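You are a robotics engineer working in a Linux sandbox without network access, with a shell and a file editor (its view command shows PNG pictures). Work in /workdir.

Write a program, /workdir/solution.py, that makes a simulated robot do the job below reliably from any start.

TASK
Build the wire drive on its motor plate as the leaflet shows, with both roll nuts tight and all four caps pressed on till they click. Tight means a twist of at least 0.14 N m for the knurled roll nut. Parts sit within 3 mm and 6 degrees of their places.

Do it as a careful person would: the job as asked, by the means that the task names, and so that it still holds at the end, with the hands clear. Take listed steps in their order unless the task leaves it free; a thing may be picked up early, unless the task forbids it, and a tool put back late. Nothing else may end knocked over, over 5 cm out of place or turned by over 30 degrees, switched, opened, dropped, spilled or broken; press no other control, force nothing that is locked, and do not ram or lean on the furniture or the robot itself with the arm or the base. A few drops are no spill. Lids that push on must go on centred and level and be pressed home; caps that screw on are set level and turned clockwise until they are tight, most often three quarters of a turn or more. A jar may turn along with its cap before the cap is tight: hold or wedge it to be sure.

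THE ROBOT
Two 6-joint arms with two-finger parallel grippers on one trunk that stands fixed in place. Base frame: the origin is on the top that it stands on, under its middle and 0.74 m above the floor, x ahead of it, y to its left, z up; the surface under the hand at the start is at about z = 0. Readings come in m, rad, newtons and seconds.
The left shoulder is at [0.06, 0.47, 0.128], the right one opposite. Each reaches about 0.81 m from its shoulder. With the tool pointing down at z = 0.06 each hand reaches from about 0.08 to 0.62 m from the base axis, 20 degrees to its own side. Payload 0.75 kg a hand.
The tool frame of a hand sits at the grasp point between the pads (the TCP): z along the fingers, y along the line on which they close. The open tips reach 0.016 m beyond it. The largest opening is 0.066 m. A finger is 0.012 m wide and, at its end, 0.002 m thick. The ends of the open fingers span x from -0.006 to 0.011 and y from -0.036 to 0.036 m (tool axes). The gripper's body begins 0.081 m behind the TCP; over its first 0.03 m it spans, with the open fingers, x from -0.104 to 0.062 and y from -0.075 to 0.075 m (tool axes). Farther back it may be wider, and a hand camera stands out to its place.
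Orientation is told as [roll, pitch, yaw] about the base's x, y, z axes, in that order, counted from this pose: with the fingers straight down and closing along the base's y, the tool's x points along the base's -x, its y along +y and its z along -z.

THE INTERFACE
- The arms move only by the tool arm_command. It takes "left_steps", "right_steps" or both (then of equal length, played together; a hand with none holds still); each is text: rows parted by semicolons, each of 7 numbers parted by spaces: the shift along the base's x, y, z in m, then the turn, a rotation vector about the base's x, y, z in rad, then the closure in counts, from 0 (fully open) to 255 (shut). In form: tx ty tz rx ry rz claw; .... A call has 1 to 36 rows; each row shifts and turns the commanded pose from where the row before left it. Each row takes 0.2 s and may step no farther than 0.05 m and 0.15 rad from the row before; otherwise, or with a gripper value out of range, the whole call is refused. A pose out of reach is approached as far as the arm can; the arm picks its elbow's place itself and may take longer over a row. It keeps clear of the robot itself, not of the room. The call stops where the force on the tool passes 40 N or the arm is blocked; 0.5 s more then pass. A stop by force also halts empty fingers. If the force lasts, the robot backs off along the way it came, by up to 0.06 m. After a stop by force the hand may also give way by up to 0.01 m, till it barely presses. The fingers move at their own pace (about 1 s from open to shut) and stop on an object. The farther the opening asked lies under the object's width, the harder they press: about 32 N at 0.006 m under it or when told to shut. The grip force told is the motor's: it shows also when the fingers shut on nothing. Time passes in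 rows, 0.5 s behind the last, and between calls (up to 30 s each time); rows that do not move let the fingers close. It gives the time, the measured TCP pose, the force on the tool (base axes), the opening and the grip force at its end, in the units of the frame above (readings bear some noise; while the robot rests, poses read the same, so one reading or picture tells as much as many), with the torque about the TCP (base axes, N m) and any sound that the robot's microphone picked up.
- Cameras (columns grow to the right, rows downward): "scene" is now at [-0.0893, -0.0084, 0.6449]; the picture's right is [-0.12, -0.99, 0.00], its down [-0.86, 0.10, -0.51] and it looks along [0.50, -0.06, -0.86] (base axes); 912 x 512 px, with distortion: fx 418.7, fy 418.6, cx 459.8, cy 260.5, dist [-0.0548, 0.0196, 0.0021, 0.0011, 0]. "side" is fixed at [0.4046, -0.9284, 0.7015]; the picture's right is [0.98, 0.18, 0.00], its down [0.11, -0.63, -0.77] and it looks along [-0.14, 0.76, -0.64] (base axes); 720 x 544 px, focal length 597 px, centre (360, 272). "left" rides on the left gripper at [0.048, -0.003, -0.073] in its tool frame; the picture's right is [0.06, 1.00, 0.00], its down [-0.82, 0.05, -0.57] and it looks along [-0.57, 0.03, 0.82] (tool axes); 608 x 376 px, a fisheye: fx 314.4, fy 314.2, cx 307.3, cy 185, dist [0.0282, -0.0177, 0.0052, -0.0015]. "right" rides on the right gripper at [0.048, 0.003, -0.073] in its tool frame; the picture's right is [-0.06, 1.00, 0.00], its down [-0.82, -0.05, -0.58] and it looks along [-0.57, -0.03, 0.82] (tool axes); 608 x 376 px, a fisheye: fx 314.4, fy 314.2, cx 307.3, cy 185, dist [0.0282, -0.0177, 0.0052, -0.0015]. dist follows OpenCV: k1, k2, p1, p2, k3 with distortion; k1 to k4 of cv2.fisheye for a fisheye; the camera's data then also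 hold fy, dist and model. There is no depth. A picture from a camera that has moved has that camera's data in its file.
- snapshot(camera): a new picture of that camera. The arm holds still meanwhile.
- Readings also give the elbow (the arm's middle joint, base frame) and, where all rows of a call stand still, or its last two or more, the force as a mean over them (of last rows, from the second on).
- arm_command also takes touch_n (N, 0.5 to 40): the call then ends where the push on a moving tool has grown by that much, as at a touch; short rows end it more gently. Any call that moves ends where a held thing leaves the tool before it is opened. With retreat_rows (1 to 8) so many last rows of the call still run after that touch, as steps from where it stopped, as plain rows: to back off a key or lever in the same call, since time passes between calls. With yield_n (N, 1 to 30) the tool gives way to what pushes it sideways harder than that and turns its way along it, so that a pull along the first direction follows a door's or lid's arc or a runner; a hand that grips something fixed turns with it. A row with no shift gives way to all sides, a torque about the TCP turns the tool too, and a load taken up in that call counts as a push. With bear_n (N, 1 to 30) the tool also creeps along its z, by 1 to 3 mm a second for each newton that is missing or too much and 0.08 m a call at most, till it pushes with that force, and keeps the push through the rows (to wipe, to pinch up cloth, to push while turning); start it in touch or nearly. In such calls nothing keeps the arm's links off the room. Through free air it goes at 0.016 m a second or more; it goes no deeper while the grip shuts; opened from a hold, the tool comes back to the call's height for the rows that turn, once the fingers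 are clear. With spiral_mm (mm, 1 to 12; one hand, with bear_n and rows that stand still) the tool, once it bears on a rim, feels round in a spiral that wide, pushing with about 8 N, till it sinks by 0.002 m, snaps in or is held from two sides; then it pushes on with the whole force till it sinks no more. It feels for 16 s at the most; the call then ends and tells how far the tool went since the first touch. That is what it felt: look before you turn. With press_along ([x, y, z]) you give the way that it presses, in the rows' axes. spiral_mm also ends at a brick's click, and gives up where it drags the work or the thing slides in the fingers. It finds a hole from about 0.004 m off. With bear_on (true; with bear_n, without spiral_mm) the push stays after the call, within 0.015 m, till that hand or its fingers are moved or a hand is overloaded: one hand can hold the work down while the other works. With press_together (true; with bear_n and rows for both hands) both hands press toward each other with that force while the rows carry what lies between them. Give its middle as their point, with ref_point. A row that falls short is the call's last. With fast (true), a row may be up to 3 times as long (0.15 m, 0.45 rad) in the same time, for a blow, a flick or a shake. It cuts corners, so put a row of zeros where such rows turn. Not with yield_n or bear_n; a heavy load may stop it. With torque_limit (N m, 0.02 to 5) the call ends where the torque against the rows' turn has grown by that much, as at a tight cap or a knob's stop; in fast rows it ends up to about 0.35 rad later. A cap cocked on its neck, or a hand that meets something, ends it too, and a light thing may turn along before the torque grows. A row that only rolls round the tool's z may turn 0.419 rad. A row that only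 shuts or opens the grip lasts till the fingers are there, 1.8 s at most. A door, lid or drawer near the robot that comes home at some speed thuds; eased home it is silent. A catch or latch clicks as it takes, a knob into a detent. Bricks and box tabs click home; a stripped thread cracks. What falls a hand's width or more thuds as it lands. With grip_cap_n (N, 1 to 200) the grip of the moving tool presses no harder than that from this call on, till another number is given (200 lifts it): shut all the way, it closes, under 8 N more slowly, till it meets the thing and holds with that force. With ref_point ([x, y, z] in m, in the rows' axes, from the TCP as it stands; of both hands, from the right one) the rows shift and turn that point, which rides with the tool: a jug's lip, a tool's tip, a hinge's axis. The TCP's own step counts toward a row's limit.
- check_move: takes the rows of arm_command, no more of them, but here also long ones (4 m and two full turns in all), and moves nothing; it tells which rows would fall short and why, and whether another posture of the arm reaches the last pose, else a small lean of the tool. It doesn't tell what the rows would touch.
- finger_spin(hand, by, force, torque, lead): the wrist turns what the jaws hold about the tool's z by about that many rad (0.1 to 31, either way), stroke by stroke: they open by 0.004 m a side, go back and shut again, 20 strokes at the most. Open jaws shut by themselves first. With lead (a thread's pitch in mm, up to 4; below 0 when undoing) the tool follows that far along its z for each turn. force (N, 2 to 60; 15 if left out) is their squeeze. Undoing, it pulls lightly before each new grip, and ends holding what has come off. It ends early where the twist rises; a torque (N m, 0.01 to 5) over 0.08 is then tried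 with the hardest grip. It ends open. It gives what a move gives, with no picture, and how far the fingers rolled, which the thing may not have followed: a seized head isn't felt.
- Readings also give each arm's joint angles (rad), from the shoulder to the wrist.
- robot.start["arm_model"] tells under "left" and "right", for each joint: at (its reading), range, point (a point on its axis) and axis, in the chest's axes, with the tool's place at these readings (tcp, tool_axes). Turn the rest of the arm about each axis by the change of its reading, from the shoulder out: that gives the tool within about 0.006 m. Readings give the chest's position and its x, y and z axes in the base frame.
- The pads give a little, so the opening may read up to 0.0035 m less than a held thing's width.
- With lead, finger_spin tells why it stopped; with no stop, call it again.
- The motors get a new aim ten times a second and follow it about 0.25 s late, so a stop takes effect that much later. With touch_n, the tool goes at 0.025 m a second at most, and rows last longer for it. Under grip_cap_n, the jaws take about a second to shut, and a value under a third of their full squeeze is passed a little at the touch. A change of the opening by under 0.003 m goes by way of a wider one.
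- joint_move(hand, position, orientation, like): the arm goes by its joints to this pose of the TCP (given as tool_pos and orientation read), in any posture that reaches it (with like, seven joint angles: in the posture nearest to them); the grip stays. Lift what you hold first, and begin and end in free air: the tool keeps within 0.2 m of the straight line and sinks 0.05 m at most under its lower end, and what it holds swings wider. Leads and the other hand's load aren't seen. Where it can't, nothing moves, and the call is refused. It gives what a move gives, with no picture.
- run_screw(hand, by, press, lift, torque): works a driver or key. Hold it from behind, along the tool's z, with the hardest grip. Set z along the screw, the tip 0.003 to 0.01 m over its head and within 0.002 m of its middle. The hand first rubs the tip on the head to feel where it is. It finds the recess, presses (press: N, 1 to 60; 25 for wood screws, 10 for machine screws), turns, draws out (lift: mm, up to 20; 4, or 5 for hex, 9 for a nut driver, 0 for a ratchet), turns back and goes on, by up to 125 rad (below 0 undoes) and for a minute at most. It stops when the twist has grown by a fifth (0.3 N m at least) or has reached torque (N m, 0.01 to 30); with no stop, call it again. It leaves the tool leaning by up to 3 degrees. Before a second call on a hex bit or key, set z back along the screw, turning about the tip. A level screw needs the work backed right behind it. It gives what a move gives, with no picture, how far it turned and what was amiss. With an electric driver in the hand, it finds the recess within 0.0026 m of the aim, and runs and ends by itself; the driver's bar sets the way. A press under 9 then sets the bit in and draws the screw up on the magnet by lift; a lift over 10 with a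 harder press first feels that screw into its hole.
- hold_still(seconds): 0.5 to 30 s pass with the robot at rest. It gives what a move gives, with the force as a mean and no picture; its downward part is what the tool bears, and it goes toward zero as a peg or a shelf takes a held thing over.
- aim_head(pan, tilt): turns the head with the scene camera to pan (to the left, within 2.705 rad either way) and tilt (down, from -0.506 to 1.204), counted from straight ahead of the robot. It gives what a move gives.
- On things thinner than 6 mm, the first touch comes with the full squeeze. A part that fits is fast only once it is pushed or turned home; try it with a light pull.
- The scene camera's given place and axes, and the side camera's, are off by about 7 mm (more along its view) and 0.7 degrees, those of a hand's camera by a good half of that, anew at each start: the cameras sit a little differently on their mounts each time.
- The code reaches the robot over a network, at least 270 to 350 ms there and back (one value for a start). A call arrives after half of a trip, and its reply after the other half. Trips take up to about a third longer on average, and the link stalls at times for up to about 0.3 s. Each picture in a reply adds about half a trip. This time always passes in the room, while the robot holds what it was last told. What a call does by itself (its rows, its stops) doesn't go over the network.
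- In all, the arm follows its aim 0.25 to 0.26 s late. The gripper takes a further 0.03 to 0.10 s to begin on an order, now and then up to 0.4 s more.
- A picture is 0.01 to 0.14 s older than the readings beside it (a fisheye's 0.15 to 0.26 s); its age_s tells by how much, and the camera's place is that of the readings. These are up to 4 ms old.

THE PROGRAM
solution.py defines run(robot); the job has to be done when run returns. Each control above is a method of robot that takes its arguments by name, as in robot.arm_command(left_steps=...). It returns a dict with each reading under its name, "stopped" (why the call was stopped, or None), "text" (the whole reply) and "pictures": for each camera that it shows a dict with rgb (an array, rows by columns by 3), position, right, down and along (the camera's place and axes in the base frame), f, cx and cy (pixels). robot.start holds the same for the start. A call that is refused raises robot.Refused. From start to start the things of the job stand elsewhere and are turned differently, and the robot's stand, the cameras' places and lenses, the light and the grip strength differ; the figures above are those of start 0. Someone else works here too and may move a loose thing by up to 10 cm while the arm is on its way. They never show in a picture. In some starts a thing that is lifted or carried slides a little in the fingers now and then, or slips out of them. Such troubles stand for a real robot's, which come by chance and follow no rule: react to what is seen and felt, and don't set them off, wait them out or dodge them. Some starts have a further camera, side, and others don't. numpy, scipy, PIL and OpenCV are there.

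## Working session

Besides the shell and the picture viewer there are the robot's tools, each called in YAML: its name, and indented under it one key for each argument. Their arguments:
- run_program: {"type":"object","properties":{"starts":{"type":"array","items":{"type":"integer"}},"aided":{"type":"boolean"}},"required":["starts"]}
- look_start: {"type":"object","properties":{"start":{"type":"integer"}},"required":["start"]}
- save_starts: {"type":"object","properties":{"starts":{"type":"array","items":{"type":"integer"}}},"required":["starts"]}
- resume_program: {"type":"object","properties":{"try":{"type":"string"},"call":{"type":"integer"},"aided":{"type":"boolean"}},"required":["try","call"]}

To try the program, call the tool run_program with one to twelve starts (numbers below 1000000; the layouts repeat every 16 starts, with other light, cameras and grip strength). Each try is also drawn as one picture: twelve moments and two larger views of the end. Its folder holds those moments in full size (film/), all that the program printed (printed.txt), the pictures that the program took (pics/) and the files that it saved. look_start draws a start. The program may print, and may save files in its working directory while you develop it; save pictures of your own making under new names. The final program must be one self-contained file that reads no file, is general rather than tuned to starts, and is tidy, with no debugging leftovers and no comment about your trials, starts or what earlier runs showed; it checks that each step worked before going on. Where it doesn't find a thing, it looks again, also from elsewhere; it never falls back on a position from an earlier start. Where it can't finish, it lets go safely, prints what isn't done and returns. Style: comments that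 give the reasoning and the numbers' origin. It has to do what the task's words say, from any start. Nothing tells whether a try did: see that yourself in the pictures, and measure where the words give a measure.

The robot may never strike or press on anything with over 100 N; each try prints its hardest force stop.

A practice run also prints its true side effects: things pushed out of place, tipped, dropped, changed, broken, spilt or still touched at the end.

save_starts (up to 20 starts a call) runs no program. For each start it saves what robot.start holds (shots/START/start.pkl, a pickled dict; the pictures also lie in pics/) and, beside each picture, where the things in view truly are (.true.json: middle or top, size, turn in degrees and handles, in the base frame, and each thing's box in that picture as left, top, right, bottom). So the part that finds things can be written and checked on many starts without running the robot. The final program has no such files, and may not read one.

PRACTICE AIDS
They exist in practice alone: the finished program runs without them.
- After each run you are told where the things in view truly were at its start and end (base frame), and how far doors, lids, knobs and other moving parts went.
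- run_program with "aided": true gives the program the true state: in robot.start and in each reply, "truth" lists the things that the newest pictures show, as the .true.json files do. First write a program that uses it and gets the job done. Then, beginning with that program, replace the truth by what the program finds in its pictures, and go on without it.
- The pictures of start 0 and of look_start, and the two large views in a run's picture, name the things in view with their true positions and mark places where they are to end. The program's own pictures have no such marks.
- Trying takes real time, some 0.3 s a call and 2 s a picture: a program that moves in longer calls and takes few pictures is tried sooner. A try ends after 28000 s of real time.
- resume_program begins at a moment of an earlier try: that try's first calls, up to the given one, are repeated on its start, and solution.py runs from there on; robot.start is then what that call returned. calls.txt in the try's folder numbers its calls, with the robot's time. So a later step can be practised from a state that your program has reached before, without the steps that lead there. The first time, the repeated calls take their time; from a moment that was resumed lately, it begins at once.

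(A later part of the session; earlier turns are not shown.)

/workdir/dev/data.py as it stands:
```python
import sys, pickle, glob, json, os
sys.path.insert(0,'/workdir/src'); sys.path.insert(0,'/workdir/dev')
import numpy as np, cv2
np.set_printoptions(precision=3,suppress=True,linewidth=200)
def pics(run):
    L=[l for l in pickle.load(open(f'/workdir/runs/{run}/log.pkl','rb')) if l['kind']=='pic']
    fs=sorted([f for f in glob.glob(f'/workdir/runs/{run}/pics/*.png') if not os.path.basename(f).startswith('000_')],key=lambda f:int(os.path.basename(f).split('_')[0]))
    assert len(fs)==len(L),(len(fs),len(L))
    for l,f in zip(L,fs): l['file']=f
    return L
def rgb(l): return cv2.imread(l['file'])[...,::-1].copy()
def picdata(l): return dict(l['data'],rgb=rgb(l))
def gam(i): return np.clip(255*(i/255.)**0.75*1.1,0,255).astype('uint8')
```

```bash
cd /workdir; awk '/checkpoint 5$/,/checkpoint 7$/' runs/012_start0/full.txt | grep -v 'see ' | cut -c1-330
```

```text
[321] checkpoint 5
[321] ## roll nut [ 0.174 -0.164] right cost 2.6 lean 0 final t=543 real=474 cpu=79
[334]   at grip [-0.7 -0.5  0.4]
[336]   at grip [0.6 0.7 0.2]
[338]   at grip [ 0.3 -0.7  0.4]
[339]   gripped 25.1 off [-0.3 -0.5  0.3  0.4  2.5 -2.1] [-0.2  2.1  6.9]
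[340]     moved in hand 2 [ 0.4  0.1  0.   0.  -0.   0. ]
[345]     moved in hand 35 [-0.  -0.1 -2.2 -0.   2.8 -0. ]
[349]   over [ 0.24 -0.07  0.86] learnt [ 0.1  0.  -0.1] bias [0. 0. 0.]
[352]   lower [12.1  7.7  5.4  5.1] [ 1.3  3.3 17.7]
[352]    on pin [-0.1  0.3  5.1] 17.7 -0.01 25.1 roll -2.619 lag -4
[353]    nut None
[354]       ~ arm_command stopped in row 6 (right hand): the torque grew by the amount asked; the commanded pose is now the measured one
[354]    stroke [-0.2  0.1  4.5] 2.1 -0.01 25.1 roll -2.228 lag 0
[355]    nut None
[357]    pull [-0.4 -0.3  4.5] -13.8 0.02 25.1 roll -2.228 lag 0
[358]    relaxed [-0.1  0.1  5.3] -3.0 -0.02 25.1 roll -2.228 lag 0
[364]    back [-0.   0.3  6.5] 4.6 0.02 36.2 roll -2.601 lag -2
[365]    shut [ 0.  -0.2  5.2] 5.9 0.06 25.6 roll -2.601 lag -2
[366]       ~ arm_command stopped in row 6 (right hand): the torque grew by the amount asked; the commanded pose is now the measured one
[366]    stroke [ 0.1 -0.3  5.2] 1.6 -0.05 25.6 roll -2.216 lag 0
[367]    nut None
[368]    relaxed [ 0.1 -0.3  5.2] -3.1 0.03 25.6 roll -2.217 lag 1
[369]    test 15 [ 0.1 -0.3  5.2] -3.8 0.07 25.6 roll -2.216 lag 14
[370]    test 15 [ 0.1 -0.3  5.2] -2.5 0.08 25.6 roll -2.207 lag 6
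[371]    test 22 [ 0.1 -0.4  5.2] -0.3 -0.01 25.6 roll -2.193 lag 8
[372]    test 22 [ 0.1 -0.4  5.2] -3.5 0.06 25.6 roll -2.184 lag 13
[373]    test 22 [ 0.1 -0.4  5.2] -3.6 0.1 25.6 roll -2.174 lag 12
[374]    test 30 [ 0.1 -0.4  5.2] -3.5 0.13 25.6 roll -2.158 lag 14
[375]    test 30 [ 0.1 -0.4  5.2] -2.7 0.14 25.6 roll -2.137 lag 9
[376]    test 30 [ 0.1 -0.4  5.2] -3.2 0.11 25.5 roll -2.120 lag 13
[377]    test 40 [ 0.1 -0.4  5.2] 0.1 0.0 25.5 roll -2.085 lag 5
[378]    test 40 [-0.2 -0.2  5.2] -2.9 0.07 25.6 roll -2.053 lag 8
[379]    test 55 [-0.2 -0.3  5.2] -3.6 0.1 25.5 roll -2.004 lag 6
[380]    test 55 [-0.6 -0.   5.2] -2.5 0.07 25.5 roll -1.957 lag 8
[381]    test 70 [-0.2 -0.3  5.2] 0.4 0.0 25.5 roll -1.896 lag 9
[382]    test 70 [-0.2 -0.3  5.2] -2.4 0.05 25.5 roll -1.839 lag 13
[383]    test 100 [-0.2 -0.3  5.2] -0.3 0.05 25.5 roll -1.748 lag 9
[384]    test 100 [-0.2 -0.4  5.2] -0.1 -0.03 25.5 roll -1.654 lag 6
[385]    nut None
[391] checkpoint 6
[391] ## roll nut [0.406 0.313] left cost 5.6 lean 0 [0.125 0.045] t=637 real=547 cpu=84
[404]   at grip [-0.3  0.5  0.4]
[405]   gripped 25.8 off [-0.2  0.1 -0.4  0.4 -0.1 -0.6] [ 2.7 -0.1  7.1]
[406]     moved in hand 1 [-0.3  0.1 -0.   0.   0.   0. ]
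[416]   lower [ 3.7  0.8 -0.1] [-0.1  1.8 10.4]
[420] ## roll nut [0.125 0.045] right cost 1.2 lean 0 final t=681 real=576 cpu=89
[433]   at grip [-0.3 -0.7  0.1]
[435]   at grip [-0.4  0.8  1.2]
[437]   at grip [0.4 0.3 0.6]
[438]   gripped 25.2 off [ 0.2 -0.3  2.1 -1.9  4.6 -3.6] [-0.3 -1.2  4.3]
[439]     moved in hand 76 [ 2.1  0.1  0.1  0.  -0.1  0. ]
[448]     true held [-1. -1.  2.] tilt 1
[448]   over [0.1  0.22 0.03] learnt [ 0.1  0.  -0.2] bias [0. 0. 0.]
[452]   lower [11.8  7.3  3.   2.9  2.9] [ 0.6  2.1 14.9]
[452]    on pin [-0.8 -0.2  2.9] 14.9 0.0 25.1 roll -2.598 lag -2
[453]    nut ([0.1, 0.115], -130.0, 0)
[455]    stroke [-0.3 -0.5  2.3] 5.8 0.03 25.1 roll 2.577 lag 8
[456]    nut ([0.099, 0.114], -67.0, 0)
[457]    pull [-0.3 -0.5  2.3] -7.9 0.0 25.1 roll 2.581 lag -4
[458]    relaxed [-0.1 -0.1  2.3] -1.1 0.01 25.1 roll 2.579 lag 2
[464]    back [ 0.7 -0.2  3.1] 5.4 0.01 35.9 roll 0.003 lag -7
[465]    shut [-0.8 -0.2  2.1] 5.8 0.03 25.4 roll 0.001 lag -5
[466]       ~ finger_spin stopped: the force on the tool changed by as much as was asked; the commanded pose is now the measured one | fingers rolled: 2.618 | strokes: 3
[466]    spin [ 3.5 -0.3 28.7] -5.5 -0.01 65.7 roll 1.971 lag 0
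[467]    nut ([0.099, 0.114], 110.0, 0)
[470]    relaxed [ 3.1 -0.1 28.8] 2.1 -0.05 0.1 roll 1.971 lag 0
[471]    test 15 [ 2.8 -0.5 28.8] -2.9 0.04 0.1 roll 1.985 lag 1
[472]    test 15 [ 2.6 -0.4 28.8] 1.2 0.05 0.1 roll 1.998 lag 2
[473]    test 22 [ 2.4  0.2 28.8] 3.2 0.04 0.1 roll 2.010 lag 10
[474]    test 22 [ 3.4 -0.3 28.8] 0.3 -0.02 0.1 roll 2.029 lag 3
[475]    test 22 [ 3.2  0.2 28.7] 2.2 0.0 0.1 roll 2.045 lag 6
[476]    test 30 [ 2.9 -0.2 28.8] -2.2 0.01 0.1 roll 2.069 lag 6
[477]    test 30 [ 2.7 -0.1 28.8] -0.2 0.03 0.1 roll 2.092 lag 7
[478]    test 30 [ 2.5 -0.5 28.8] -2.9 0.02 0.1 roll 2.113 lag 9
[484]    TRUE [0.255, -0.06, 0.106] [0.099, 0.114] yaw 110.0 tilt 0 off [-3. -1.  5.]
[484] checkpoint 7
```

```bash
cd /workdir; for s in 2 5; do echo == $s; awk '/checkpoint 5$/,/checkpoint 7$/' runs/012_start$s/full.txt | grep -v -E 'see |at grip|over ' | cut -c1-250; done
```

```text
== 2
[351] checkpoint 5
[351] ## roll nut [ 0.433 -0.398] right cost 1.4 lean 0 final t=595 real=503 cpu=86
[369]   gripped 25.3 off [ 0.2  0.5  1.  -4.9 -0.9  3. ] [ 0.5 -0.1  5. ]
[370]     moved in hand 2 [-0.3  0.  -0.   0.  -0.   0. ]
[383]   lower [10.8  7.7  5.7  5.6] [ 8.9 18.8  6.1]
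[383]    on pin [1.  0.2 5.6] 6.1 0.02 25.3 roll -2.601 lag -2
[384]    nut None
[386]    stroke [-0.5  0.5  4.2] 6.3 0.02 25.3 roll 2.577 lag 5
[387]    nut None
[388]    pull [-0.5  0.5  4.2] -18.0 -0.04 25.3 roll 2.577 lag 0
[389]    relaxed [-0.5  0.5  4.2] 1.1 0.02 25.3 roll 2.579 lag -2
[396]    back [-0.2  0.3  4.2] 4.8 -0.02 36.2 roll -2.601 lag -1
[397]    shut [-0.4  0.4  3.6] -1.7 -0.02 25.6 roll -2.603 lag 1
[399]    stroke [0.2 0.  1.5] 2.0 0.08 25.3 roll 2.574 lag 6
[406]    back [-0.7  0.5  1.5] 2.3 -0.02 36.4 roll -2.601 lag -1
[407]    shut [ 0.5 -0.3  0.4] -2.6 0.03 25.5 roll -2.601 lag -1
[409]    stroke [ 0.2  0.  -0.5] 8.6 0.08 25.2 roll 2.575 lag 7
[416]    back [0.1 0.8 0.4] 5.2 0.01 36.1 roll -2.600 lag -2
[417]    shut [ 0.4  0.4 -0.2] 4.9 0.02 25.8 roll -2.601 lag -1
[419]    stroke [-0.8  1.3 -1.1] 1.6 0.05 25.1 roll 2.579 lag 3
[426]    back [ 0.1  0.8 -1.7] 3.4 0.01 36.4 roll -2.594 lag -8
[427]    shut [ 0.1 -0.1 -2.6] 0.0 -0.01 25.7 roll -2.598 lag -4
[429]    stroke [-0.3 -0.2 -3.9] 2.9 0.04 25.7 roll 2.575 lag 10
[436]    back [ 0.8 -0.3 -5. ] 2.2 0.01 35.6 roll -2.598 lag -4
[437]    shut [ 0.4  0.3 -5.9] 7.5 -0.03 25.9 roll -2.600 lag -2
[439]    stroke [ 0.   0.5 -6.9] 7.4 0.07 25.9 roll 2.572 lag 11
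[446]    back [ 0.6 -0.2 -7.7] 4.8 0.01 36.1 roll -2.600 lag -2
[447]    shut [ 0.2  0.  -7.6] 5.0 0.03 25.8 roll -2.601 lag -1
[448]       ~ arm_command stopped in row 14 (right hand): the torque grew by the amount asked; the commanded pose is now the measured one
[448]    stroke [ 2.6 -4.8 -6.8] -0.2 -0.2 24.7 roll -1.086 lag 0
[449]    nut None
[450]    relaxed [ 3.  -5.  -6.8] 0.3 -0.03 24.7 roll -1.085 lag -1
[451]    test 15 [ 3.  -5.  -6.8] -5.2 0.11 24.7 roll -1.083 lag 13
[452]    test 15 [ 2.8 -5.4 -6.8] -4.9 0.13 24.7 roll -1.083 lag 15
[453]    test 22 [ 2.8 -5.4 -6.8] -5.0 0.18 24.7 roll -1.081 lag 20
[454]    test 22 [ 2.9 -5.2 -6.5] -4.7 0.1 24.7 roll -1.079 lag 20
[455]    test 22 [ 2.9 -5.2 -6.5] -4.7 0.14 24.7 roll -1.079 lag 22
[456]    test 30 [ 2.8 -5.4 -6.5] -5.3 0.22 24.7 roll -1.076 lag 27
[457]    test 30 [ 2.8 -5.4 -6.5] -5.2 0.24 24.7 roll -1.074 lag 28
[458]    test 30 [ 2.7 -5.5 -7.6] -4.2 0.24 24.7 roll -1.072 lag 28
[459]    test 40 [ 3.  -5.1 -7. ] -4.7 0.28 24.7 roll -1.065 lag 33
[460]    test 40 [ 2.8 -5.5 -7. ] -4.5 0.24 24.7 roll -1.057 lag 32
[461]    test 55 [ 2.5 -5.9 -7. ] -3.2 0.3 24.6 roll -1.032 lag 30
[462]    test 55 [ 3.5 -6.3 -7. ] -4.3 0.26 24.7 roll -1.006 lag 29
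[463]    test 70 [ 3.3 -6.7 -6.5] 7.1 0.3 24.6 roll -0.975 lag 39
[464]    test 70 [ 3.2 -6.9 -6.3] 9.1 0.34 24.2 roll -0.947 lag 42
[465]    test 100 [ 3.  -7.3 -6.9] 5.4 0.61 24.0 roll -0.912 lag 65
[466]    test 100 [ 3.  -7.2 -5.9] 0.3 0.71 24.0 roll -0.887 lag 75
[467]    nut None
[473] checkpoint 6
[473] ## roll nut [0.311 0.569] left cost 1.1 lean 0 final t=850 real=714 cpu=91
[487]   gripped 25.9 off [ 0.5  0.2  0.4 -2.7  1.6  2.2] [-1.6  0.1  4.8]
[488]     moved in hand 8 [ 0.7  0.1  0.   0.  -0.   0. ]
[497]     true held [6. 3. 2.] tilt 0
[506]   lower [12.   7.2  3.8  3.7] [ 1.3 -2.4 15.5]
[506]    on pin [-0.1 -0.4  3.7] 15.5 0.05 25.9 roll -2.605 lag 1
[507]    nut ([0.1, 0.115], -31.0, 0)
[509]    stroke [-0.  -0.4  3.2] 9.3 0.1 25.9 roll 2.565 lag 13
[510]    nut ([0.099, 0.114], 33.0, 0)
[511]    pull [-0.2 -0.   3.2] -18.4 -0.03 25.9 roll 2.568 lag -3
[512]    relaxed [-0.2 -0.   3.2] 1.0 0.05 25.9 roll 2.568 lag 0
[518]    back [-0.3  0.3  3.4] 4.6 0.03 35.9 roll -0.003 lag -1
[519]    shut [0.1 0.4 3.1] 7.6 0.03 26.1 roll -0.003 lag -1
[520]       ~ finger_spin fingers rolled: 4.451 | strokes: 4
[520]    spin [ 4.9 -3.8 -4. ] -0.8 0.03 66.0 roll 2.596 lag 0
[521]    nut ([0.098, 0.113], 136.0, 0)
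[522]       ~ finger_spin fingers rolled: 0.506 | strokes: 3 | stopped: the grip shut on nothing
[522]    spin [ 22.1   6.5 -11.2] -0.9 -0.04 0.2 roll 1.781 lag 0
[523]    nut ([0.098, 0.113], 45.0, 0)
[526]    relaxed [ 22.1   6.5 -10.9] -2.0 -0.07 0.2 roll 1.781 lag 0
[527]    test 15 [ 22.4   7.2 -10.9] -1.0 0.06 0.2 roll 1.791 lag 5
[528]    test 15 [ 21.8   6.3 -10.9] 0.3 0.02 0.2 roll 1.809 lag -3
[529]    test 22 [ 22.4   6.6 -10. ] -0.4 0.04 0.2 roll 1.821 lag 10
[530]    test 22 [ 22.1   6.9 -10. ] -3.7 -0.05 0.2 roll 1.835 lag 8
[531]    test 22 [22.8  6.7 -9.4] -0.6 0.06 0.2 roll 1.844 lag 13
[532]    test 30 [22.2  6.4 -9.4] -2.6 0.02 0.2 roll 1.872 lag 2
[533]    test 30 [23.   6.4 -9.4] 1.5 0.09 0.2 roll 1.891 lag 11
[534]    test 30 [23.   6.4 -9.4] -1.1 -0.02 0.2 roll 1.914 lag 7
[540]    TRUE [0.305, 0.09, 0.106] [0.098, 0.113] yaw 45.0 tilt 0 off [5. 4. 4.]
[540] checkpoint 7
== 5
[335] checkpoint 5
[335] ## roll nut [ 0.303 -0.519] right cost 1.2 lean 0 final t=575 real=492 cpu=90
[349]   gripped 26.0 off [ 0.4 -0.3  1.   3.1  1.   0.9] [ 2.9 -0.1  7.5]
[350]     moved in hand 2 [ 0.3  0.1  0.   0.  -0.   0. ]
[369]   lower [11.6  7.1  5.1  4.3] [ 0.6  1.2 19.6]
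[369]    on pin [0.3 1.1 4.3] 19.6 0.04 25.5 roll -2.608 lag 0
[370]    nut None
[372]    stroke [-0.4  0.8  3.2] 3.3 0.0 25.2 roll 2.565 lag 10
[373]    nut None
[374]    pull [-0.6  0.8  3.2] -14.8 -0.1 25.2 roll 2.567 lag -2
[375]    relaxed [-0.6  0.8  3.2] 0.1 -0.01 25.2 roll 2.567 lag 0
[382]    back [ 0.2 -0.6  4.6] 5.4 0.0 36.5 roll -2.598 lag -4
[383]    shut [-0.6 -0.5  3.2] 2.7 0.0 25.7 roll -2.603 lag 1
[385]    stroke [ 0.4 -1.   2. ] 4.7 0.05 25.7 roll 2.567 lag 13
[392]    back [ 0.8 -0.7  3.2] 5.2 0.02 35.7 roll -2.601 lag -1
[393]    shut [-0.5 -0.1  1.7] 2.3 0.01 25.8 roll -2.607 lag 5
[395]    stroke [ 0.  -0.3  0.9] 5.6 0.03 25.8 roll 2.570 lag 6
[402]    back [0.1 0.3 2.3] 4.8 0.01 36.0 roll -2.598 lag -4
[403]    shut [-0.7 -0.3  0.3] 3.1 0.04 26.1 roll -2.598 lag -4
[405]    stroke [-0.2 -0.3 -0.2] 4.9 0.03 26.1 roll 2.574 lag 11
[412]    back [0.  0.  0.9] 5.8 0.04 35.8 roll -2.596 lag -6
[413]    shut [-0.2  0.1  0.3] 8.3 0.02 25.9 roll -2.596 lag -6
[415]    stroke [-0.3  0.4 -0.8] 4.4 0.04 25.9 roll 2.575 lag 12
[422]    back [ 0.9 -0.3  0.9] 5.9 0.01 35.8 roll -2.605 lag 3
[423]    shut [-0.4  0.3 -0.3] 4.6 -0.03 25.5 roll -2.605 lag 3
[425]    stroke [-0.1 -0.3 -2. ] 2.0 0.01 25.4 roll 2.567 lag 11
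[432]    back [-0.4 -0.6 -0.8] 5.6 0.02 36.4 roll -2.600 lag -2
[433]    shut [-0.5  0.3 -0.8] 9.3 0.05 25.6 roll -2.598 lag -4
[434]       ~ arm_command stopped in row 27 (right hand): the held thing left the tool; the commanded pose is now the measured one
[434]    stroke [-17.6  -9.2  -3.8] -0.9 0.02 0.0 roll 0.774 lag 0
[435]    nut None
[436]    relaxed [-17.7  -9.4  -3.7] -2.7 -0.02 0.0 roll 0.771 lag 3
[437]    test 15 [-17.7  -9.4  -3.7] -0.2 -0.01 0.0 roll 0.783 lag 3
[438]    test 15 [-17.7  -9.4  -3.7] 0.1 -0.02 0.0 roll 0.795 lag 3
[439]    test 22 [-17.7  -9.4  -3.7] -0.7 -0.04 0.0 roll 0.813 lag 4
[440]    test 22 [-17.7  -9.4  -3.7] -0.8 0.01 0.0 roll 0.828 lag 7
[441]    test 22 [-17.7  -9.4  -3.7] -1.0 0.01 0.0 roll 0.844 lag 6
[442]    test 30 [-17.7  -9.4  -3.7] 0.5 0.01 0.0 roll 0.867 lag 7
[443]    test 30 [-17.6  -9.4  -3.2] -0.7 0.02 0.0 roll 0.889 lag 8
[444]    test 30 [-17.6  -9.2  -3.2] -1.1 0.0 0.0 roll 0.914 lag 5
[445]    test 40 [-17.6  -9.2  -3.2] 0.8 0.07 0.0 roll 0.945 lag 9
[446]    test 40 [-17.8  -9.9  -3.7] 0.6 0.07 0.0 roll 0.978 lag 7
[447]    test 55 [-18.  -10.1  -3.7] -3.6 0.01 0.0 roll 1.032 lag 1
[448]    test 55 [-18.1  -9.4  -3.2] 1.1 0.06 0.0 roll 1.083 lag 4
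[449]    test 70 [-18.4  -9.3  -3.2] -3.4 -0.02 0.0 roll 1.148 lag 5
[450]    test 70 [-18.5  -9.8  -3.2] -3.0 -0.02 0.0 roll 1.216 lag 2
[451]    test 100 [-18.7  -9.8  -3.2] 0.0 0.04 0.0 roll 1.310 lag 6
[452]    test 100 [-19.6  -9.6  -3.1] -0.3 0.1 0.0 roll 1.406 lag 4
[453]    nut None
[459] checkpoint 6
[459] ## roll nut [0.337 0.079] left cost 6.0 lean 0 [0.155 0.06 ] t=822 real=669 cpu=96
[473]   gripped 25.0 off [-0.1 -1.2  1.5 -0.1  4.6  4.4] [ 2.7 -4.5  5.7]
[474]     moved in hand 2 [ 0.3 -0.2  0.   0.   0.  -0. ]
[484]   lower [ 4.2 -0.3 -0.7] [ 0.8 -0.7 11.7]
[488] ## roll nut [0.155 0.059] right cost 1.1 lean 0 final t=863 real=699 cpu=98
[504]   gripped 25.2 off [ 0.3 -0.1  2.2 -1.4  2.7  2. ] [1.3 7.5 5.8]
[505]     moved in hand 15 [ 1. -0.  0.  0. -0. -0.]
[510]     true held [-6.  1.  2.] tilt 0
[514]     true held [-6.  1.  2.] tilt 0
[517]     true held [-6.  1.  3.] tilt 0
[520]     true held [-6.  1.  3.] tilt 1
[524]   lower [11.6  7.2  3.2  2.5  2.9] [ 0.2 -0.8 19.2]
[524]    on pin [-0.5  0.1  2.9] 19.2 0.06 25.2 roll -2.600 lag -0
[525]    nut ([0.1, 0.115], 152.0, 0)
[527]    stroke [ 0.3 -0.6  1.6] 9.2 0.07 25.2 roll 2.579 lag 4
[528]    nut ([0.099, 0.114], -145.0, 0)
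[529]    pull [ 0.3 -0.6  1.6] -14.7 0.01 25.2 roll 2.581 lag -2
[530]    relaxed [ 0.3 -0.6  1.6] -1.6 -0.02 25.2 roll 2.581 lag 0
[536]    back [ 0.4 -0.7  2.7] 5.6 0.01 36.3 roll 0.001 lag -4
[537]    shut [-0.2 -1.   2.1] 8.2 0.02 25.2 roll 0.001 lag -4
[538]       ~ finger_spin fingers rolled: 7.871 | strokes: 8
[538]    spin [0.8 0.1 3.3] 1.0 -0.01 40.5 roll 2.558 lag 0
[539]    nut ([0.098, 0.113], 126.0, 0)
[540]       ~ finger_spin fingers rolled: 6.301 | strokes: 4
[540]    spin [-0.2 -0.8 -5.2] 2.3 0.05 65.6 roll 3.057 lag 0
[541]    nut ([0.097, 0.112], 126.0, 0)
[542]       ~ finger_spin fingers rolled: 3.927 | strokes: 5 | stopped: the grip shut on nothing
[542]    spin [ 0.1  3.8 -7. ] 3.7 0.04 31.2 roll 0.692 lag 0
[543]    nut ([0.096, 0.111], -96.0, 0)
[546]    relaxed [ 0.1  3.8 -7. ] -1.4 0.03 31.0 roll 0.687 lag 0
[547]    test 15 [ 0.1  3.9 -6.3] -1.1 0.07 31.0 roll 0.689 lag 13
[548]    test 15 [ 0.1  3.9 -6.3] -1.0 0.06 31.0 roll 0.689 lag 15
[549]    test 22 [ 0.1  3.9 -6.3] -0.9 0.0 31.0 roll 0.699 lag 12
[550]    test 22 [ 0.1  3.9 -6.3] -0.5 0.04 31.0 roll 0.706 lag 15
[551]    test 22 [ 0.1  3.9 -6.3] -2.0 0.13 31.0 roll 0.713 lag 15
[552]    test 30 [ 0.1  3.9 -6.3] -1.2 0.11 31.0 roll 0.729 lag 14
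[553]    test 30 [ 0.1  3.5 -6.5] -0.4 0.08 31.0 roll 0.748 lag 11
[554]    test 30 [ 0.1  3.5 -6.5] -0.6 0.06 31.0 roll 0.764 lag 14
[560]    TRUE [0.155, -0.11, 0.104] [0.096, 0.111] yaw -101.0 tilt 0 off [-7.  1.  2.]
[560] checkpoint 7
```

```bash
cd /workdir; for s in 6; do echo == $s; awk '/checkpoint 5$/,/checkpoint 7$/' runs/012_start$s/full.txt | grep -v -E 'see |at grip|over ' | cut -c1-250; done
```

```text
== 6
[429] checkpoint 5
[429] ## roll nut [ 0.097 -0.243] right cost 1.2 lean 0 final t=698 real=619 cpu=114
[443]   gripped 25.3 off [-0.4 -0.6 -0.2 -0.5  2.   0.9] [-0.3 -0.5  6.8]
[444]     moved in hand 8 [-0.7 -0.  -0.  -0.   0.  -0. ]
[462]   lower [11.7  7.5  5.7  4.8] [ 0.8  1.8 17.2]
[462]    on pin [ 0.5 -0.   4.8] 17.2 -0.03 25.3 roll -2.596 lag -4
[463]    nut None
[465]    stroke [0.3 0.3 4. ] 7.6 -0.02 25.3 roll 2.577 lag 10
[466]    nut None
[467]    pull [0.3 0.3 4. ] -13.8 0.01 25.3 roll 2.581 lag -4
[468]    relaxed [-0.2  0.8  4. ] 0.0 -0.01 25.3 roll 2.581 lag 0
[475]    back [0.5 0.  4.2] 5.2 -0.01 36.1 roll -2.598 lag -4
[476]    shut [-0.1 -0.3  3.6] 5.4 0.03 25.4 roll -2.603 lag 1
[478]    stroke [-0.3  0.3  2.9] 6.2 0.04 25.3 roll 2.572 lag 8
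[485]    back [ 0.7 -0.3  3.7] 5.6 -0.02 36.0 roll -2.600 lag -2
[486]    shut [0.1 0.1 2.9] 3.5 -0.02 25.6 roll -2.600 lag -2
[488]    stroke [-0.1  0.5  2.1] 5.2 0.01 25.4 roll 2.574 lag 9
[495]    back [ 0.1 -0.4  2.9] 4.6 -0.01 36.4 roll -2.593 lag -9
[496]    shut [-0.4 -0.4  1.6] 7.3 -0.02 25.8 roll -2.601 lag -1
[498]    stroke [ 0.1 -0.4  1.3] 5.7 0.06 25.8 roll 2.574 lag 8
[505]    back [0.1 0.1 1.5] 5.8 -0.01 35.4 roll -2.596 lag -6
[506]    shut [ 0.3 -0.2  0.4] 1.6 0.02 25.8 roll -2.600 lag -2
[508]    stroke [-0.1 -0.1 -0.7] 7.0 0.0 25.4 roll 2.577 lag 6
[515]    back [0.  0.  0.2] 4.4 0.0 35.5 roll -2.596 lag -6
[516]    shut [-0.3  0.2 -0.9] 2.8 0.0 25.8 roll -2.596 lag -6
[518]    stroke [-0.3 -0.3 -2.5] 8.0 0.06 25.8 roll 2.574 lag 13
[525]    back [-0.2 -0.3 -1.7] 5.9 0.02 35.9 roll -2.598 lag -4
[526]    shut [-0.   0.1 -1.7] 7.4 0.03 25.7 roll -2.603 lag 1
[527]       ~ arm_command stopped in row 32 (right hand): the held thing left the tool; the commanded pose is now the measured one
[527]    stroke [-17.1  12.5  -4.2] -0.3 0.03 0.0 roll 1.537 lag 0
[528]    nut None
[529]    relaxed [-17.1  12.5  -4.2] -1.6 0.01 0.0 roll 1.537 lag 0
[530]    test 15 [-17.   12.4  -4.2] -0.7 -0.01 0.0 roll 1.547 lag 5
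[531]    test 15 [-17.   12.4  -4.2] -1.0 0.0 0.0 roll 1.558 lag 4
[532]    test 22 [-17.   12.4  -4.2] 0.5 -0.02 0.0 roll 1.577 lag 3
[533]    test 22 [-16.9  12.4  -4.2] 1.5 0.01 0.0 roll 1.594 lag 5
[534]    test 22 [-17.1  12.5  -4.2] -1.9 0.09 0.0 roll 1.603 lag 13
[535]    test 30 [-16.6  12.8  -4.2] 1.6 -0.06 0.0 roll 1.631 lag 2
[536]    test 30 [-16.8  12.9  -4.2] -1.4 0.05 0.0 roll 1.650 lag 11
[537]    test 30 [-16.6  12.8  -4.2] 1.8 0.04 0.0 roll 1.677 lag 3
[538]    test 40 [-16.8  12.9  -4.2] -2.1 0.06 0.0 roll 1.704 lag 13
[539]    test 40 [-16.7  12.9  -4.2] 0.4 0.0 0.0 roll 1.743 lag 1
[540]    test 55 [-17.   13.2  -4.2] -2.0 0.04 0.0 roll 1.786 lag 12
[541]    test 55 [-16.7  13.6  -4.2] 1.4 0.0 0.0 roll 1.835 lag 6
[542]    test 70 [-17.2  13.6  -4. ] -1.3 0.04 0.0 roll 1.891 lag 14
[543]    test 70 [-17.1  14.3  -3.4] -1.0 0.07 0.0 roll 1.951 lag 10
[544]    test 100 [-17.4  13.8  -4. ] 0.4 -0.02 0.0 roll 2.047 lag 4
[545]    test 100 [-18.3  14.6  -4. ] 1.5 -0.02 0.0 roll 2.143 lag 4
[546]    nut None
[552] checkpoint 6
[552] ## roll nut [0.234 0.161] left cost 4.6 lean 0 [0.17 0.03] t=939 real=788 cpu=119
[566]   gripped 25.3 off [ 0.9 -0.   0.6 -4.7  2.3  1.4] [ 2.  -3.4  5.5]
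[567]     moved in hand 3 [-0.4  0.  -0.   0.   0.   0. ]
[578]   lower [ 4.6 -0.4 -0.4 -0.4] [ 1.4 -1.5 14.2]
[582] ## roll nut [0.17  0.029] right cost 1.1 lean 0 final t=983 real=821 cpu=123
[598]   gripped 25.4 off [-0.1  0.8 -0.2  1.6  0.1 -0.7] [-0.1  2.6  6.3]
[599]     moved in hand 0 [ 0.1  0.1 -0.   0.   0.   0. ]
[617]   lower [10.3  7.4  5.5  5.9] [ 2.6  6.  15.4]
[617]    on pin [0.1 0.8 5.9] 15.4 0.01 25.1 roll -2.603 lag -2
[618]    nut ([0.1, 0.115], -169.0, 0)
[620]    stroke [-0.  -0.3  4.2] 4.3 0.06 25.1 roll 2.568 lag 12
[621]    nut ([0.099, 0.114], -106.0, 0)
[622]    pull [-0.1  0.4  4.8] -10.5 -0.01 25.1 roll 2.568 lag 0
[623]    relaxed [-0.2  0.3  4.2] 3.7 -0.02 25.1 roll 2.568 lag 0
[629]    back [-0.1 -0.8  4.6] 5.7 -0.03 36.0 roll -0.002 lag 3
[630]    shut [-0.9 -0.4  3.7] 7.9 -0.03 25.1 roll -0.002 lag 3
[631]       ~ finger_spin fingers rolled: 4.294 | strokes: 4
[631]    spin [ 1.  -0.7 -6.3] 3.0 -0.02 65.5 roll 3.008 lag 0
[632]    nut ([0.099, 0.114], 11.0, 0)
[633]       ~ finger_spin fingers rolled: 0.0 | strokes: 0 | stopped: the jaws are shut, and hold nothing
[633]    spin [ 2.1 -1.4 -6.3] 2.7 -0.05 31.4 roll 3.022 lag 0
[634]    nut ([0.099, 0.114], 12.0, 0)
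[637]    relaxed [ 2.3 -2.2 -7.2] -1.4 -0.03 30.8 roll 3.026 lag 0
[638]    test 15 [ 2.1 -2.  -6.3] 1.1 0.01 30.7 roll 3.031 lag 10
[639]    test 15 [ 2.5 -2.3 -6.3] -4.3 0.08 30.7 roll 3.040 lag 6
[640]    test 22 [ 2.1 -2.  -6.3] 0.5 0.07 30.7 roll 3.050 lag 12
[641]    test 22 [ 2.  -1.9 -6.3] 1.8 0.06 30.8 roll 3.052 lag 20
[642]    test 22 [ 2.7 -2.4 -6.3] 1.0 0.06 30.8 roll 3.052 lag 22
[643]    test 30 [ 2.  -1.9 -6.3] 1.5 0.07 30.8 roll 3.052 lag 30
[644]    test 30 [ 2.  -1.9 -6.3] 0.7 0.1 30.8 roll 3.054 lag 28
[645]    test 30 [ 2.  -1.9 -6.3] 0.0 0.04 30.8 roll 3.054 lag 30
[651]    TRUE [0.305, -0.11, 0.106] [0.099, 0.114] yaw 13.0 tilt 0 off [-1. -0.  5.]
[651] checkpoint 7
```

```bash
cd /workdir; cat src/d_models.py
```

```text
from c_edges import *


# ----------------------------------------------------------------------------------------------
# The kit, the hand and the surroundings. All sizes are in mm, measured by fitting these very
# shapes to hand-camera pictures. The plate's frame has its origin in the middle guide's socket
# on the top face, with x towards the leaflet.
# ----------------------------------------------------------------------------------------------

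PLATE_HEIGHT = 69 * MM


def plate_shape():
    def outline(z):
        angles = np.array([0, 26, 64, 90]) * DEG
        centres = ((82.1, 102.5), (-52.75, 102.5), (-52.75, -102.5), (82.1, -102.5))
        return [(x + 9.2 * math.cos(a + k * math.pi / 2), y + 9.2 * math.sin(a + k * math.pi / 2), z)
                for k, (x, y) in enumerate(centres) for a in angles]

    def cheeks(x, y, yaw, half, inner, outer, height):
        """Two walls that face each other, each with its lead-in."""
        wall = Solid([rectangle(-half, half, inner, outer, 0), rectangle(-half, half, inner, outer, height - 2.35),
                      rectangle(-half, half, outer - 0.1, outer, height)], "black")
        return [wall.moved((x, y, 0), rot_z((yaw + turn) * DEG)) for turn in (0, 180)]

    solids = [Solid([outline(-6), outline(0)], "plate", 3.0), block(-66.1, 95.2, -122.2, 122.2, -70.5, -64.6, "base", 4.0),
              disc(9.25, 0, 3.1, "plate", -34), turned([(5.66, 0), (5.66, 19.7)], "plate", -34, corners=4),
              turned([(5.66, 19.7), (3.54, 22.2)], "steel", -34, corners=4)]
    for y in (-90, 0, 90):
        solids += cheeks(0, y, 0, 9.35, 9.5, 12.34, 8.4) + cheeks(0, y, 90, 9.5, 6.3, 9.35, 8.4)
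    for side in (1, -1):
        solids += cheeks(25.9, 69 * side, 90, 3.6, 6.0, 9.7, 10.7)
        solids.append(block(19.9, 31.9, 69 * side - 3.6, 69 * side + 3.6, 0, 1.0, "black"))
        for x in (46.4, 77.4):
            solids += cheeks(x, 84 * side, 0, 3.5, 8.65, 12.2, 19.8)
            solids.append(block(x - 3.5, x + 3.5, 84 * side - 8.65, 84 * side + 8.65, 0, 8.9, "black"))
        solids += [disc(3.15, 0, 1.2, "steel", -50.8, 100.7 * side), disc(8.4, 0, 3.1, "plate", 19, 40 * side),
                   disc(11.2, 0, 3.1, "plate", -20, 40 * side), disc(4.9, 0, 26, "plate", -20, 40 * side),
                   turned([(3.9, 26), (1.9, 30.3)], "steel", -20, 40 * side),
                   disc(9.5, 0, 3.1, "plate", 60, 20 * side), disc(3.9, 0, 28.9, "plate", 60, 20 * side),
                   turned([(3.9, 28.9), (2.05, 31.4)], "steel", 60, 20 * side)]
    return Shape(solids)


def teeth(count, root, tip, root_half, tip_half, height, material):
    tooth = Solid([[(root - 0.5, -root_half, z), (tip, -tip_half, z), (tip, tip_half, z), (root - 0.5, root_half, z)]
                   for z in (0, height)], material, 2.0)
    return [tooth.moved(rotation=rot_z(2 * math.pi * k / count)) for k in range(count)]


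def guide_solids(material, noses):
    return [block(-5.75, 5.75, -8.75, 8.75, 0, 30, material)] + [
        turned([(3.9, 8.75), (1.7, 8.75 + abs(length))], material).moved((0, 0, 18), rot_x(-math.copysign(90, length) * DEG))
        for length in noses]


def pressure_arm_solids(material, side):
    """The origin is the pivot. `side` is 1 for the arm on the left and -1 for its mirror image."""
    return [disc(8.8, 0, 21, material), disc(4.3, 18, 21.03, "hole"),
            block(0, 45.6, -6.3, 6.3, 0, 8.6, material).moved(rotation=rot_z(math.atan2(20 * side, -41))),
            disc(9.3, 0, 9.3, material, -41, 20 * side),
            turned([(4.95, 9.3), (4.95, 25.8), (3.55, 28.5)], "steel", -41, 20 * side),
            block(-38.8, -29, 20 * side, 64 * side, 0, 8.6, material),
            block(-38.7, -29.1, 58 * side, 69.8 * side, 0, 20, material)]


def tensioner_solids():
    return [solid.moved((0, 0, 11), rot_y(90 * DEG)) for solid in (
        turned([(11.9, 16.85), (11.9, 33)], "red", corners=8), disc(8.1, -23.7, 16.85, "steel"),
        turned([(11.9, -27.8), (11.9, -23.7)], "steel", corners=8), disc(3.9, -33, -27.8, "steel"))]


class Grip:
    """Where a part can be pinched: over (x, y), with the fingertips down to the height `floor`.

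    `yaw` is that of the hand, in degrees (0 closes along the part's y; None for any), `width` what lies between.
    """

    def __init__(self, width, floor, yaw=None, x=0.0, y=0.0, fitting=True):
        self.width, self.point = width * MM, np.array([x, y, floor]) * MM
        self.yaws = np.arange(0, 360, 15) * DEG if yaw is None else np.array([yaw, yaw + 180]) * DEG
        self.wide = max(self.width + 14 * MM, 36 * MM)         # the fingers come down so wide, with the part in view
        self.loose = self.width + 7 * MM       # and open no wider than this among the parts on the plate
        self.fitting = fitting                 # firm enough to fit the part, not just to move it


class Kind:
    """A kind of part. Its frame is under its bore or middle, turned as the plate's when it is fitted.

    `period` is the turn in degrees after which it looks the same (0: round), and `lead` how far above its seat
    it first meets its pin or socket.
    """

    def __init__(self, name, solids, period, lead, *grips):
        self.name, self.shape, self.period, self.lead, self.grips = name, Shape(solids), period * DEG, lead * MM, grips
        self.size = 0.7 * self.shape.radius    # how far its edges typically lie from its middle


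PLATE = plate_shape()
PINION = Kind("motor pinion", [disc(13.9, 0, 8.4, "black"), disc(8.3, 8.4, 23.5, "black"),
                               block(-4.1, 4.1, -4.1, 4.1, 22.5, 23.53, "hole")]
              + teeth(16, 13.9, 17.9, 1.63, 0.25, 8.4, "black"), 90, 19.5, Grip(16.6, 11))
GEAR = Kind("drive gear", [disc(23.8, 0, 9.6, "steel"), disc(10, 9.6, 21.2, "steel"), disc(5.35, 20, 21.23, "hole")]
            + teeth(26, 23.8, 27.8, 0.8, 0.4, 9.6, "steel"), 360 / 26, 27.5, Grip(20, 12))
FEED_ROLL = Kind("feed roll", [disc(19.7, 0, 12, "steel"), disc(18.4, 10, 12.02, "red"), disc(11.9, 10, 12.04, "steel"),
                               disc(10.3, 10, 12.06, "hole")], 0, 12, Grip(40, 2))
NUT = Kind("roll nut", [turned([(13.3, 6.4), (13.3, 14.1), (12.6, 15.1)], "black"), disc(9, 0, 6.4, "black")],
           0, 7, Grip(26, 5))
GUIDE_GRIPS = Grip(12, 16, 90), Grip(18, 23, 0, fitting=False)
OUTLET_GUIDE = Kind("outlet guide", guide_solids("brass", [16]), 360, 8.5, *GUIDE_GRIPS)
MIDDLE_GUIDE = Kind("middle guide", guide_solids("blue", [7, -7]), 180, 8.5, *GUIDE_GRIPS)
INLET_GUIDE = Kind("inlet guide", guide_solids("white", [-16]), 360, 8.5, *GUIDE_GRIPS)
YELLOW_ARM = Kind("yellow pressure arm", pressure_arm_solids("yellow", -1), 360, 28.5, Grip(17.6, 10.5))
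ORANGE_ARM = Kind("orange pressure arm", pressure_arm_solids("orange", 1), 360, 28.5, Grip(17.6, 10.5))
PIVOT_CAP = Kind("pivot cap", [turned([(8.5, 0), (8.5, 10.2), (6.7, 13.2)], "white")], 0, 8, Grip(17, 2))
PRESSURE_ROLL = Kind("pressure roll", [disc(17.85, 0, 12, "steel"), disc(14.8, 9, 12.02, "base"),
                                       disc(9, 9, 12.04, "steel"), disc(5.6, 9, 12.06, "hole")], 0, 20, Grip(36, 2))
ROLL_CAP = Kind("roll cap", [turned([(9.5, 0), (9.5, 10.2), (7.7, 13.2)], "green")], 0, 8, Grip(19, 2))
TENSIONER = Kind("spring tensioner", tensioner_solids(), 360, 11, Grip(16.2, 4, 0, x=-2))

# The leaflet's steps 2 to 11, each part with its seat on the plate.
STEPS = [(kind, pose(np.array(seat) * MM)) for kind, *seats in (
    (PINION, (-34, 0, 3)),
    (GEAR, (-20, -40, 3), (-20, 40, 3)),
    (FEED_ROLL, (-20, -40, 13), (-20, 40, 13)),
    (NUT, (-20, -40, 25), (-20, 40, 25)),
    (OUTLET_GUIDE, (0, -90, 1)), (MIDDLE_GUIDE, (0, 0, 1)), (INLET_GUIDE, (0, 90, 1)),
    (YELLOW_ARM, (60, -20, 3)), (ORANGE_ARM, (60, 20, 3)),
    (PIVOT_CAP, (60, -20, 25), (60, 20, 25)),
    (PRESSURE_ROLL, (19, -40, 13), (19, 40, 13)),
    (ROLL_CAP, (19, -40, 25), (19, 40, 25)),
    (TENSIONER, (65, -84, 6), (65, 84, 6)),
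) for seat in seats]
KINDS = list(dict.fromkeys(kind for kind, _ in STEPS))

# One finger in the tool's axes, with its pad at y = 0: the wedge whose edges are fitted, and its rounder root.
FINGER = Shape([Solid([rectangle(-19.3, 18.3, 5.0, 24.6, -35), rectangle(-1.26, 8.69, 0, 1.7, 14.8)], "finger", 1.2)])
FINGER_ROOT = Shape([Solid([rectangle(-28, 31, 3, 25, -62), rectangle(-28, 31, 3, 25, -42),
                            rectangle(-22, 23, 3, 23, -32)], "unknown", 50)])
# What needs room, after the robot's description: a finger, and the rail, wrist, bracket and camera.
FINGER_HULL = Shape([Solid([rectangle(-28, 31, 0, 28, -81), rectangle(-28, 31, 0, 28, -42),
                            rectangle(-3, 10, 0, 2, 16)], "unknown", 50)])
HAND = Shape([block(-22, 28, -75, 75, -112, -81, "unknown", 50), block(-40, 35, -40, 40, -235, -105, "unknown", 50),
              block(-104, -30, -28, 28, -160, -90, "unknown", 50), block(25, 66, -14, 14, -100, -68, "unknown", 50)])
FINGERTIP = np.array([3.0, 0, 16.0]) * MM      # the middle of the fingers' ends
FINGERTIP_HALF = 5 * MM

# The leaflet, an A3 card, leans away from the plate; its frame is in the middle of its foot.
LEAFLET_LEAN = rot_y(25 * DEG)
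LEAFLET = Shape([block(0, 4, -210, 210, 0, 297, "white", 6.0).moved(rotation=LEAFLET_LEAN)])


def finger_poses(width):
    return [pose((0, width / 2, 0)), pose((0, -width / 2, 0), np.diag([1.0, -1.0, 1.0]))]
```

```bash
cd /workdir; cat dev/see.py; ls runs/012_start5 runs/012_start5/film; ls runs/012_start5/pics | sed -n 1,5p; sed -n 430,437p runs/012_start5/calls.txt | cut -c1-200
```

```text
"""see.py RUN n1 n2 ... [full] [raw] [cols=N] [k=1.5] -> tmp/a.png"""
from data import *
import plot
def load(run): return pickle.load(open(glob.glob(f'/workdir/runs/{run}*/dbg.pkl')[0] if not os.path.isdir(f'/workdir/runs/{run}') else f'/workdir/runs/{run}/dbg.pkl','rb'))
import functools
load=functools.lru_cache(None)(load)
@functools.lru_cache(None)
def picfiles(run):
    fs=sorted([f for f in glob.glob(f'/workdir/runs/{run}/pics/*.png') if not os.path.basename(f).startswith('000_')],key=lambda f:int(os.path.basename(f).split('_')[0]))
    ns=[i for i,t in enumerate(load(run)['tape']) if t[0]=='snapshot']
    return dict(zip(ns,fs[len(fs)-len(ns):]))
def picfile(run,n): return picfiles(run)[n]
if __name__=='__main__':
    args=sys.argv[1:]; opt=dict(a.split('=') for a in args if '=' in a); full='full' in args; k=float(opt.get('k',1 if full else 1.6)); ims=[]
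    for a in args:
        if '_start' in a: run=a; D=load(run); continue
        if not a.isdigit(): continue
        n=int(a); f=picfile(run,n); im=cv2.resize(gam(cv2.imread(f)),None,fx=k,fy=k,interpolation=cv2.INTER_CUBIC); tags=[]
        for s in D['shots']:
            if s['n']==n:
                tags.append('%s %.2f'%(s['tag'][-10:],s['score']))
                if 'raw' in args or (s['tag']=='plate' and 'plate' not in args): continue
                for p,ok in zip(s['px'],s['found']): cv2.circle(im,tuple(int(v) for v in np.rint(((p+0.5)*k-0.5)*16)),9,(0,255,0) if ok else (255,0,255),-1,cv2.LINE_AA,4)
        if 'scene' not in f and 'side' not in f:
            if not full: im=im[0:int(230*k),int(187*k):int(427*k)]
            im=np.ascontiguousarray(im[::-1,::-1])
        cv2.putText(im,'%d %s'%(n,' '.join(tags[:3])),(3,13),0,0.42,(0,255,255)); ims.append(im)
    plot.grid(ims,int(opt.get('cols',3 if full else 4)),'/workdir/tmp/a.png')
runs/012_start5:
calls.txt
dbg.pkl
film
film.png
full.txt
pics
printed.txt
solution.py
state-1.pkl
state0.pkl
state1.pkl
state10.pkl
state11.pkl
state12.pkl
state13.pkl
state14.pkl
state15.pkl
state16.pkl
state17.pkl
state18.pkl
state19.pkl
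state2.pkl
state3.pkl
state4.pkl
state5.pkl
state6.pkl
state7.pkl
state8.pkl
state9.pkl

runs/012_start5/film:
00_0s.png
01_47s.png
02_96s.png
03_172s.png
04_287s.png
05_439s.png
06_599s.png
07_795s.png
08_1001s.png
09_1298s.png
10_1600s.png
11_1958s.png
000_left.json
000_left.png
000_right.json
000_right.png
000_scene.json
430 784.1 s joint_move
431 785.2 s joint_move
432 786.2 s joint_move
433 787.5 s arm_command
434 795.2 s arm_command
435 795.6 s snapshot
436 796.8 s joint_move
437 797.9 s joint_move
```

```bash
cd /workdir/dev; python3 see.py 012_start5 370 373 435 012_start2 384 387 449 467 012_start6 528 raw cols=4 k=2; sed -n 1,110p ../src/h_planning.py
```

```text
from g_bench import *


# ----------------------------------------------------------------------------------------------
# Planning: which arm grips a part how, and by which way it travels
# ----------------------------------------------------------------------------------------------

MOST_LEAN = 20 * DEG                           # of the hand as it fits a part
HOVER = 22 * MM                                # a part waits this far over what it will meet first


class Grasp:
    """The tool's pose in a part's frame. It may lean about the line on which the fingers close."""

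    def __init__(self, grip, yaw, lean):
        self.grip, self.lean = grip, lean
        turn = rot_z(yaw) @ rot_y(lean) @ FINGERS_DOWN
        bite = 3 * MM                          # the pads bear this far behind their ends
        height = bite * math.cos(lean) + FINGERTIP_HALF * abs(math.sin(lean))
        pinch = FINGERTIP * (UP if grip in NUT.grips else 1) - bite * UP       # a nut must lie on the wrist's axis
        self.frame = pose(grip.point + height * UP - turn @ pinch, turn)


class Plan:
    """One carry. `goal` is where the part is left: its seat, or a spot on the table from which it goes on."""

    def __init__(self, cost, arm, grasp, goal, final):
        self.cost, self.arm, self.grasp, self.goal, self.final = cost, arm, grasp, goal, final


def posture_cost(arm, tool, rise):
    """Infinite unless the arm reaches a pose and can rise straight from it; it grows towards the limits."""
    low, high = arm.angles_for(tool, 0.15), arm.angles_for(shifted(tool, rise * UP), 0.15)
    if low is None or high is None:
        return math.inf
    shunned = sum(4 * math.exp(-np.sum(np.square(step_between(other, tool) / np.repeat([0.04, 0.5], 3))))
                  for other in arm.shunned if np.abs(other - tool)[:3, 3].max() < 0.08)
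    return 4 * max(0.0, 0.7 - high[2]) + 0.15 * abs(low[5]) + 2 * max(0.0, abs(low[5]) - 2.6) + shunned


def crowding_cost(room, tool, opening, least):
    """Infinite where the fingers would come within `least` of something, on the way down or at its end."""
    fingers, hand = np.min([room.gaps(shifted(tool, rise * UP), opening) for rise in (0, 0.015, 0.04)], axis=0)
    if fingers < least or hand < least + 2 * MM:
        return math.inf
    return 4 * math.exp(-(fingers - least) / (3 * MM)) + 4 * math.exp(-(hand - least) / (8 * MM))


def pick_options(arms, room, part):
    """(cost, arm, grasp) for each way to take up a part, the cheapest first."""
    room, options = room.around(part.frame[:3, 3]), []
    for grip in part.kind.grips:
        for yaw, lean in grid(grip.yaws, np.arange(-40, 41, 10) * DEG):
            grasp = Grasp(grip, yaw, lean)
            tool = part.frame @ grasp.frame
            costs = [posture_cost(arm, tool, 0.035) for arm in arms]
            if min(costs) < math.inf:
                crowding = crowding_cost(room, tool, grip.wide, 2 * MM) + abs(lean) / (20 * DEG)
                options += [(cost + crowding, arm, grasp) for cost, arm in zip(costs, arms)]
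    return sorted((option for option in options if option[0] < math.inf), key=lambda option: option[0])


class Seating:
    """The ways to bring a kind of part to its seat (in the base frame)."""

    def __init__(self, room, kind, seat):
        self.room, self.kind, self.seat, self.known = room.around(seat[:3, 3]), kind, seat, {}

    def best(self, arm, grasp):
        """The cost and the part's pose for the best of the turns in which it fits its seat."""
        # A nut is spun about the tool's axis, so that must be the nut's too.
        if not grasp.grip.fitting or abs(grasp.lean) > (0 if self.kind is NUT else MOST_LEAN) + 0.01:
            return math.inf, None
        options = []
        for turn in np.arange(0, 2 * math.pi - 0.01, self.kind.period or 15 * DEG):
            goal = self.seat @ pose(rotation=rot_z(turn))
            tool = goal @ grasp.frame
            key = arm, grasp.grip, grasp.lean, round(yaw_of(tool) / (5 * DEG))
                cost = posture_cost(arm, tool, self.kind.lead + HOVER) + abs(grasp.lean) / (10 * DEG)
                if cost < math.inf:
                    cost += crowding_cost(self.room, tool, grasp.grip.loose, 0.5 * MM)
                self.known[key] = cost
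            options.append((self.known[key], goal))
        return min(options, key=lambda option: option[0])


def free_spots(room, radius):
    """Spots on the table with room for a part and a hand, and a cost for their being cramped."""
    spots = grid(np.arange(0.08, 0.5, 0.015), np.arange(-0.42, 0.421, 0.015))
    any_thing = cKDTree(room.points[:, :2]).query(spots)[0] - radius
    tall_thing = cKDTree(room.points[room.points[:, 2] > 0.05, :2]).query(spots)[0]
    costs = 4 * np.exp(-any_thing / 0.015) + 12 * np.exp(-tall_thing / 0.03)
    usable = (any_thing > 0.012) & (tall_thing > 0.04)
    return spots[usable], costs[usable]


def plan_carry(arms, room, part, seat):
    """The best next carry for a part: to its seat if one grasp does it well, or else to a handier spot."""
    picks = pick_options(arms, room, part)
    if not picks:
        raise Setback("no hand can get at the " + part.kind.name)
    seating, best = Seating(room, part.kind, seat), Plan(math.inf, None, None, None, False)
    for cost, arm, grasp in picks:
        if cost < best.cost:
            more, goal = seating.best(arm, grasp)
            if cost + more < best.cost:
                best = Plan(cost + more, arm, grasp, goal, True)

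    # From a free spot, the arm that reaches the seat best can take the part upright and at any yaw.
```

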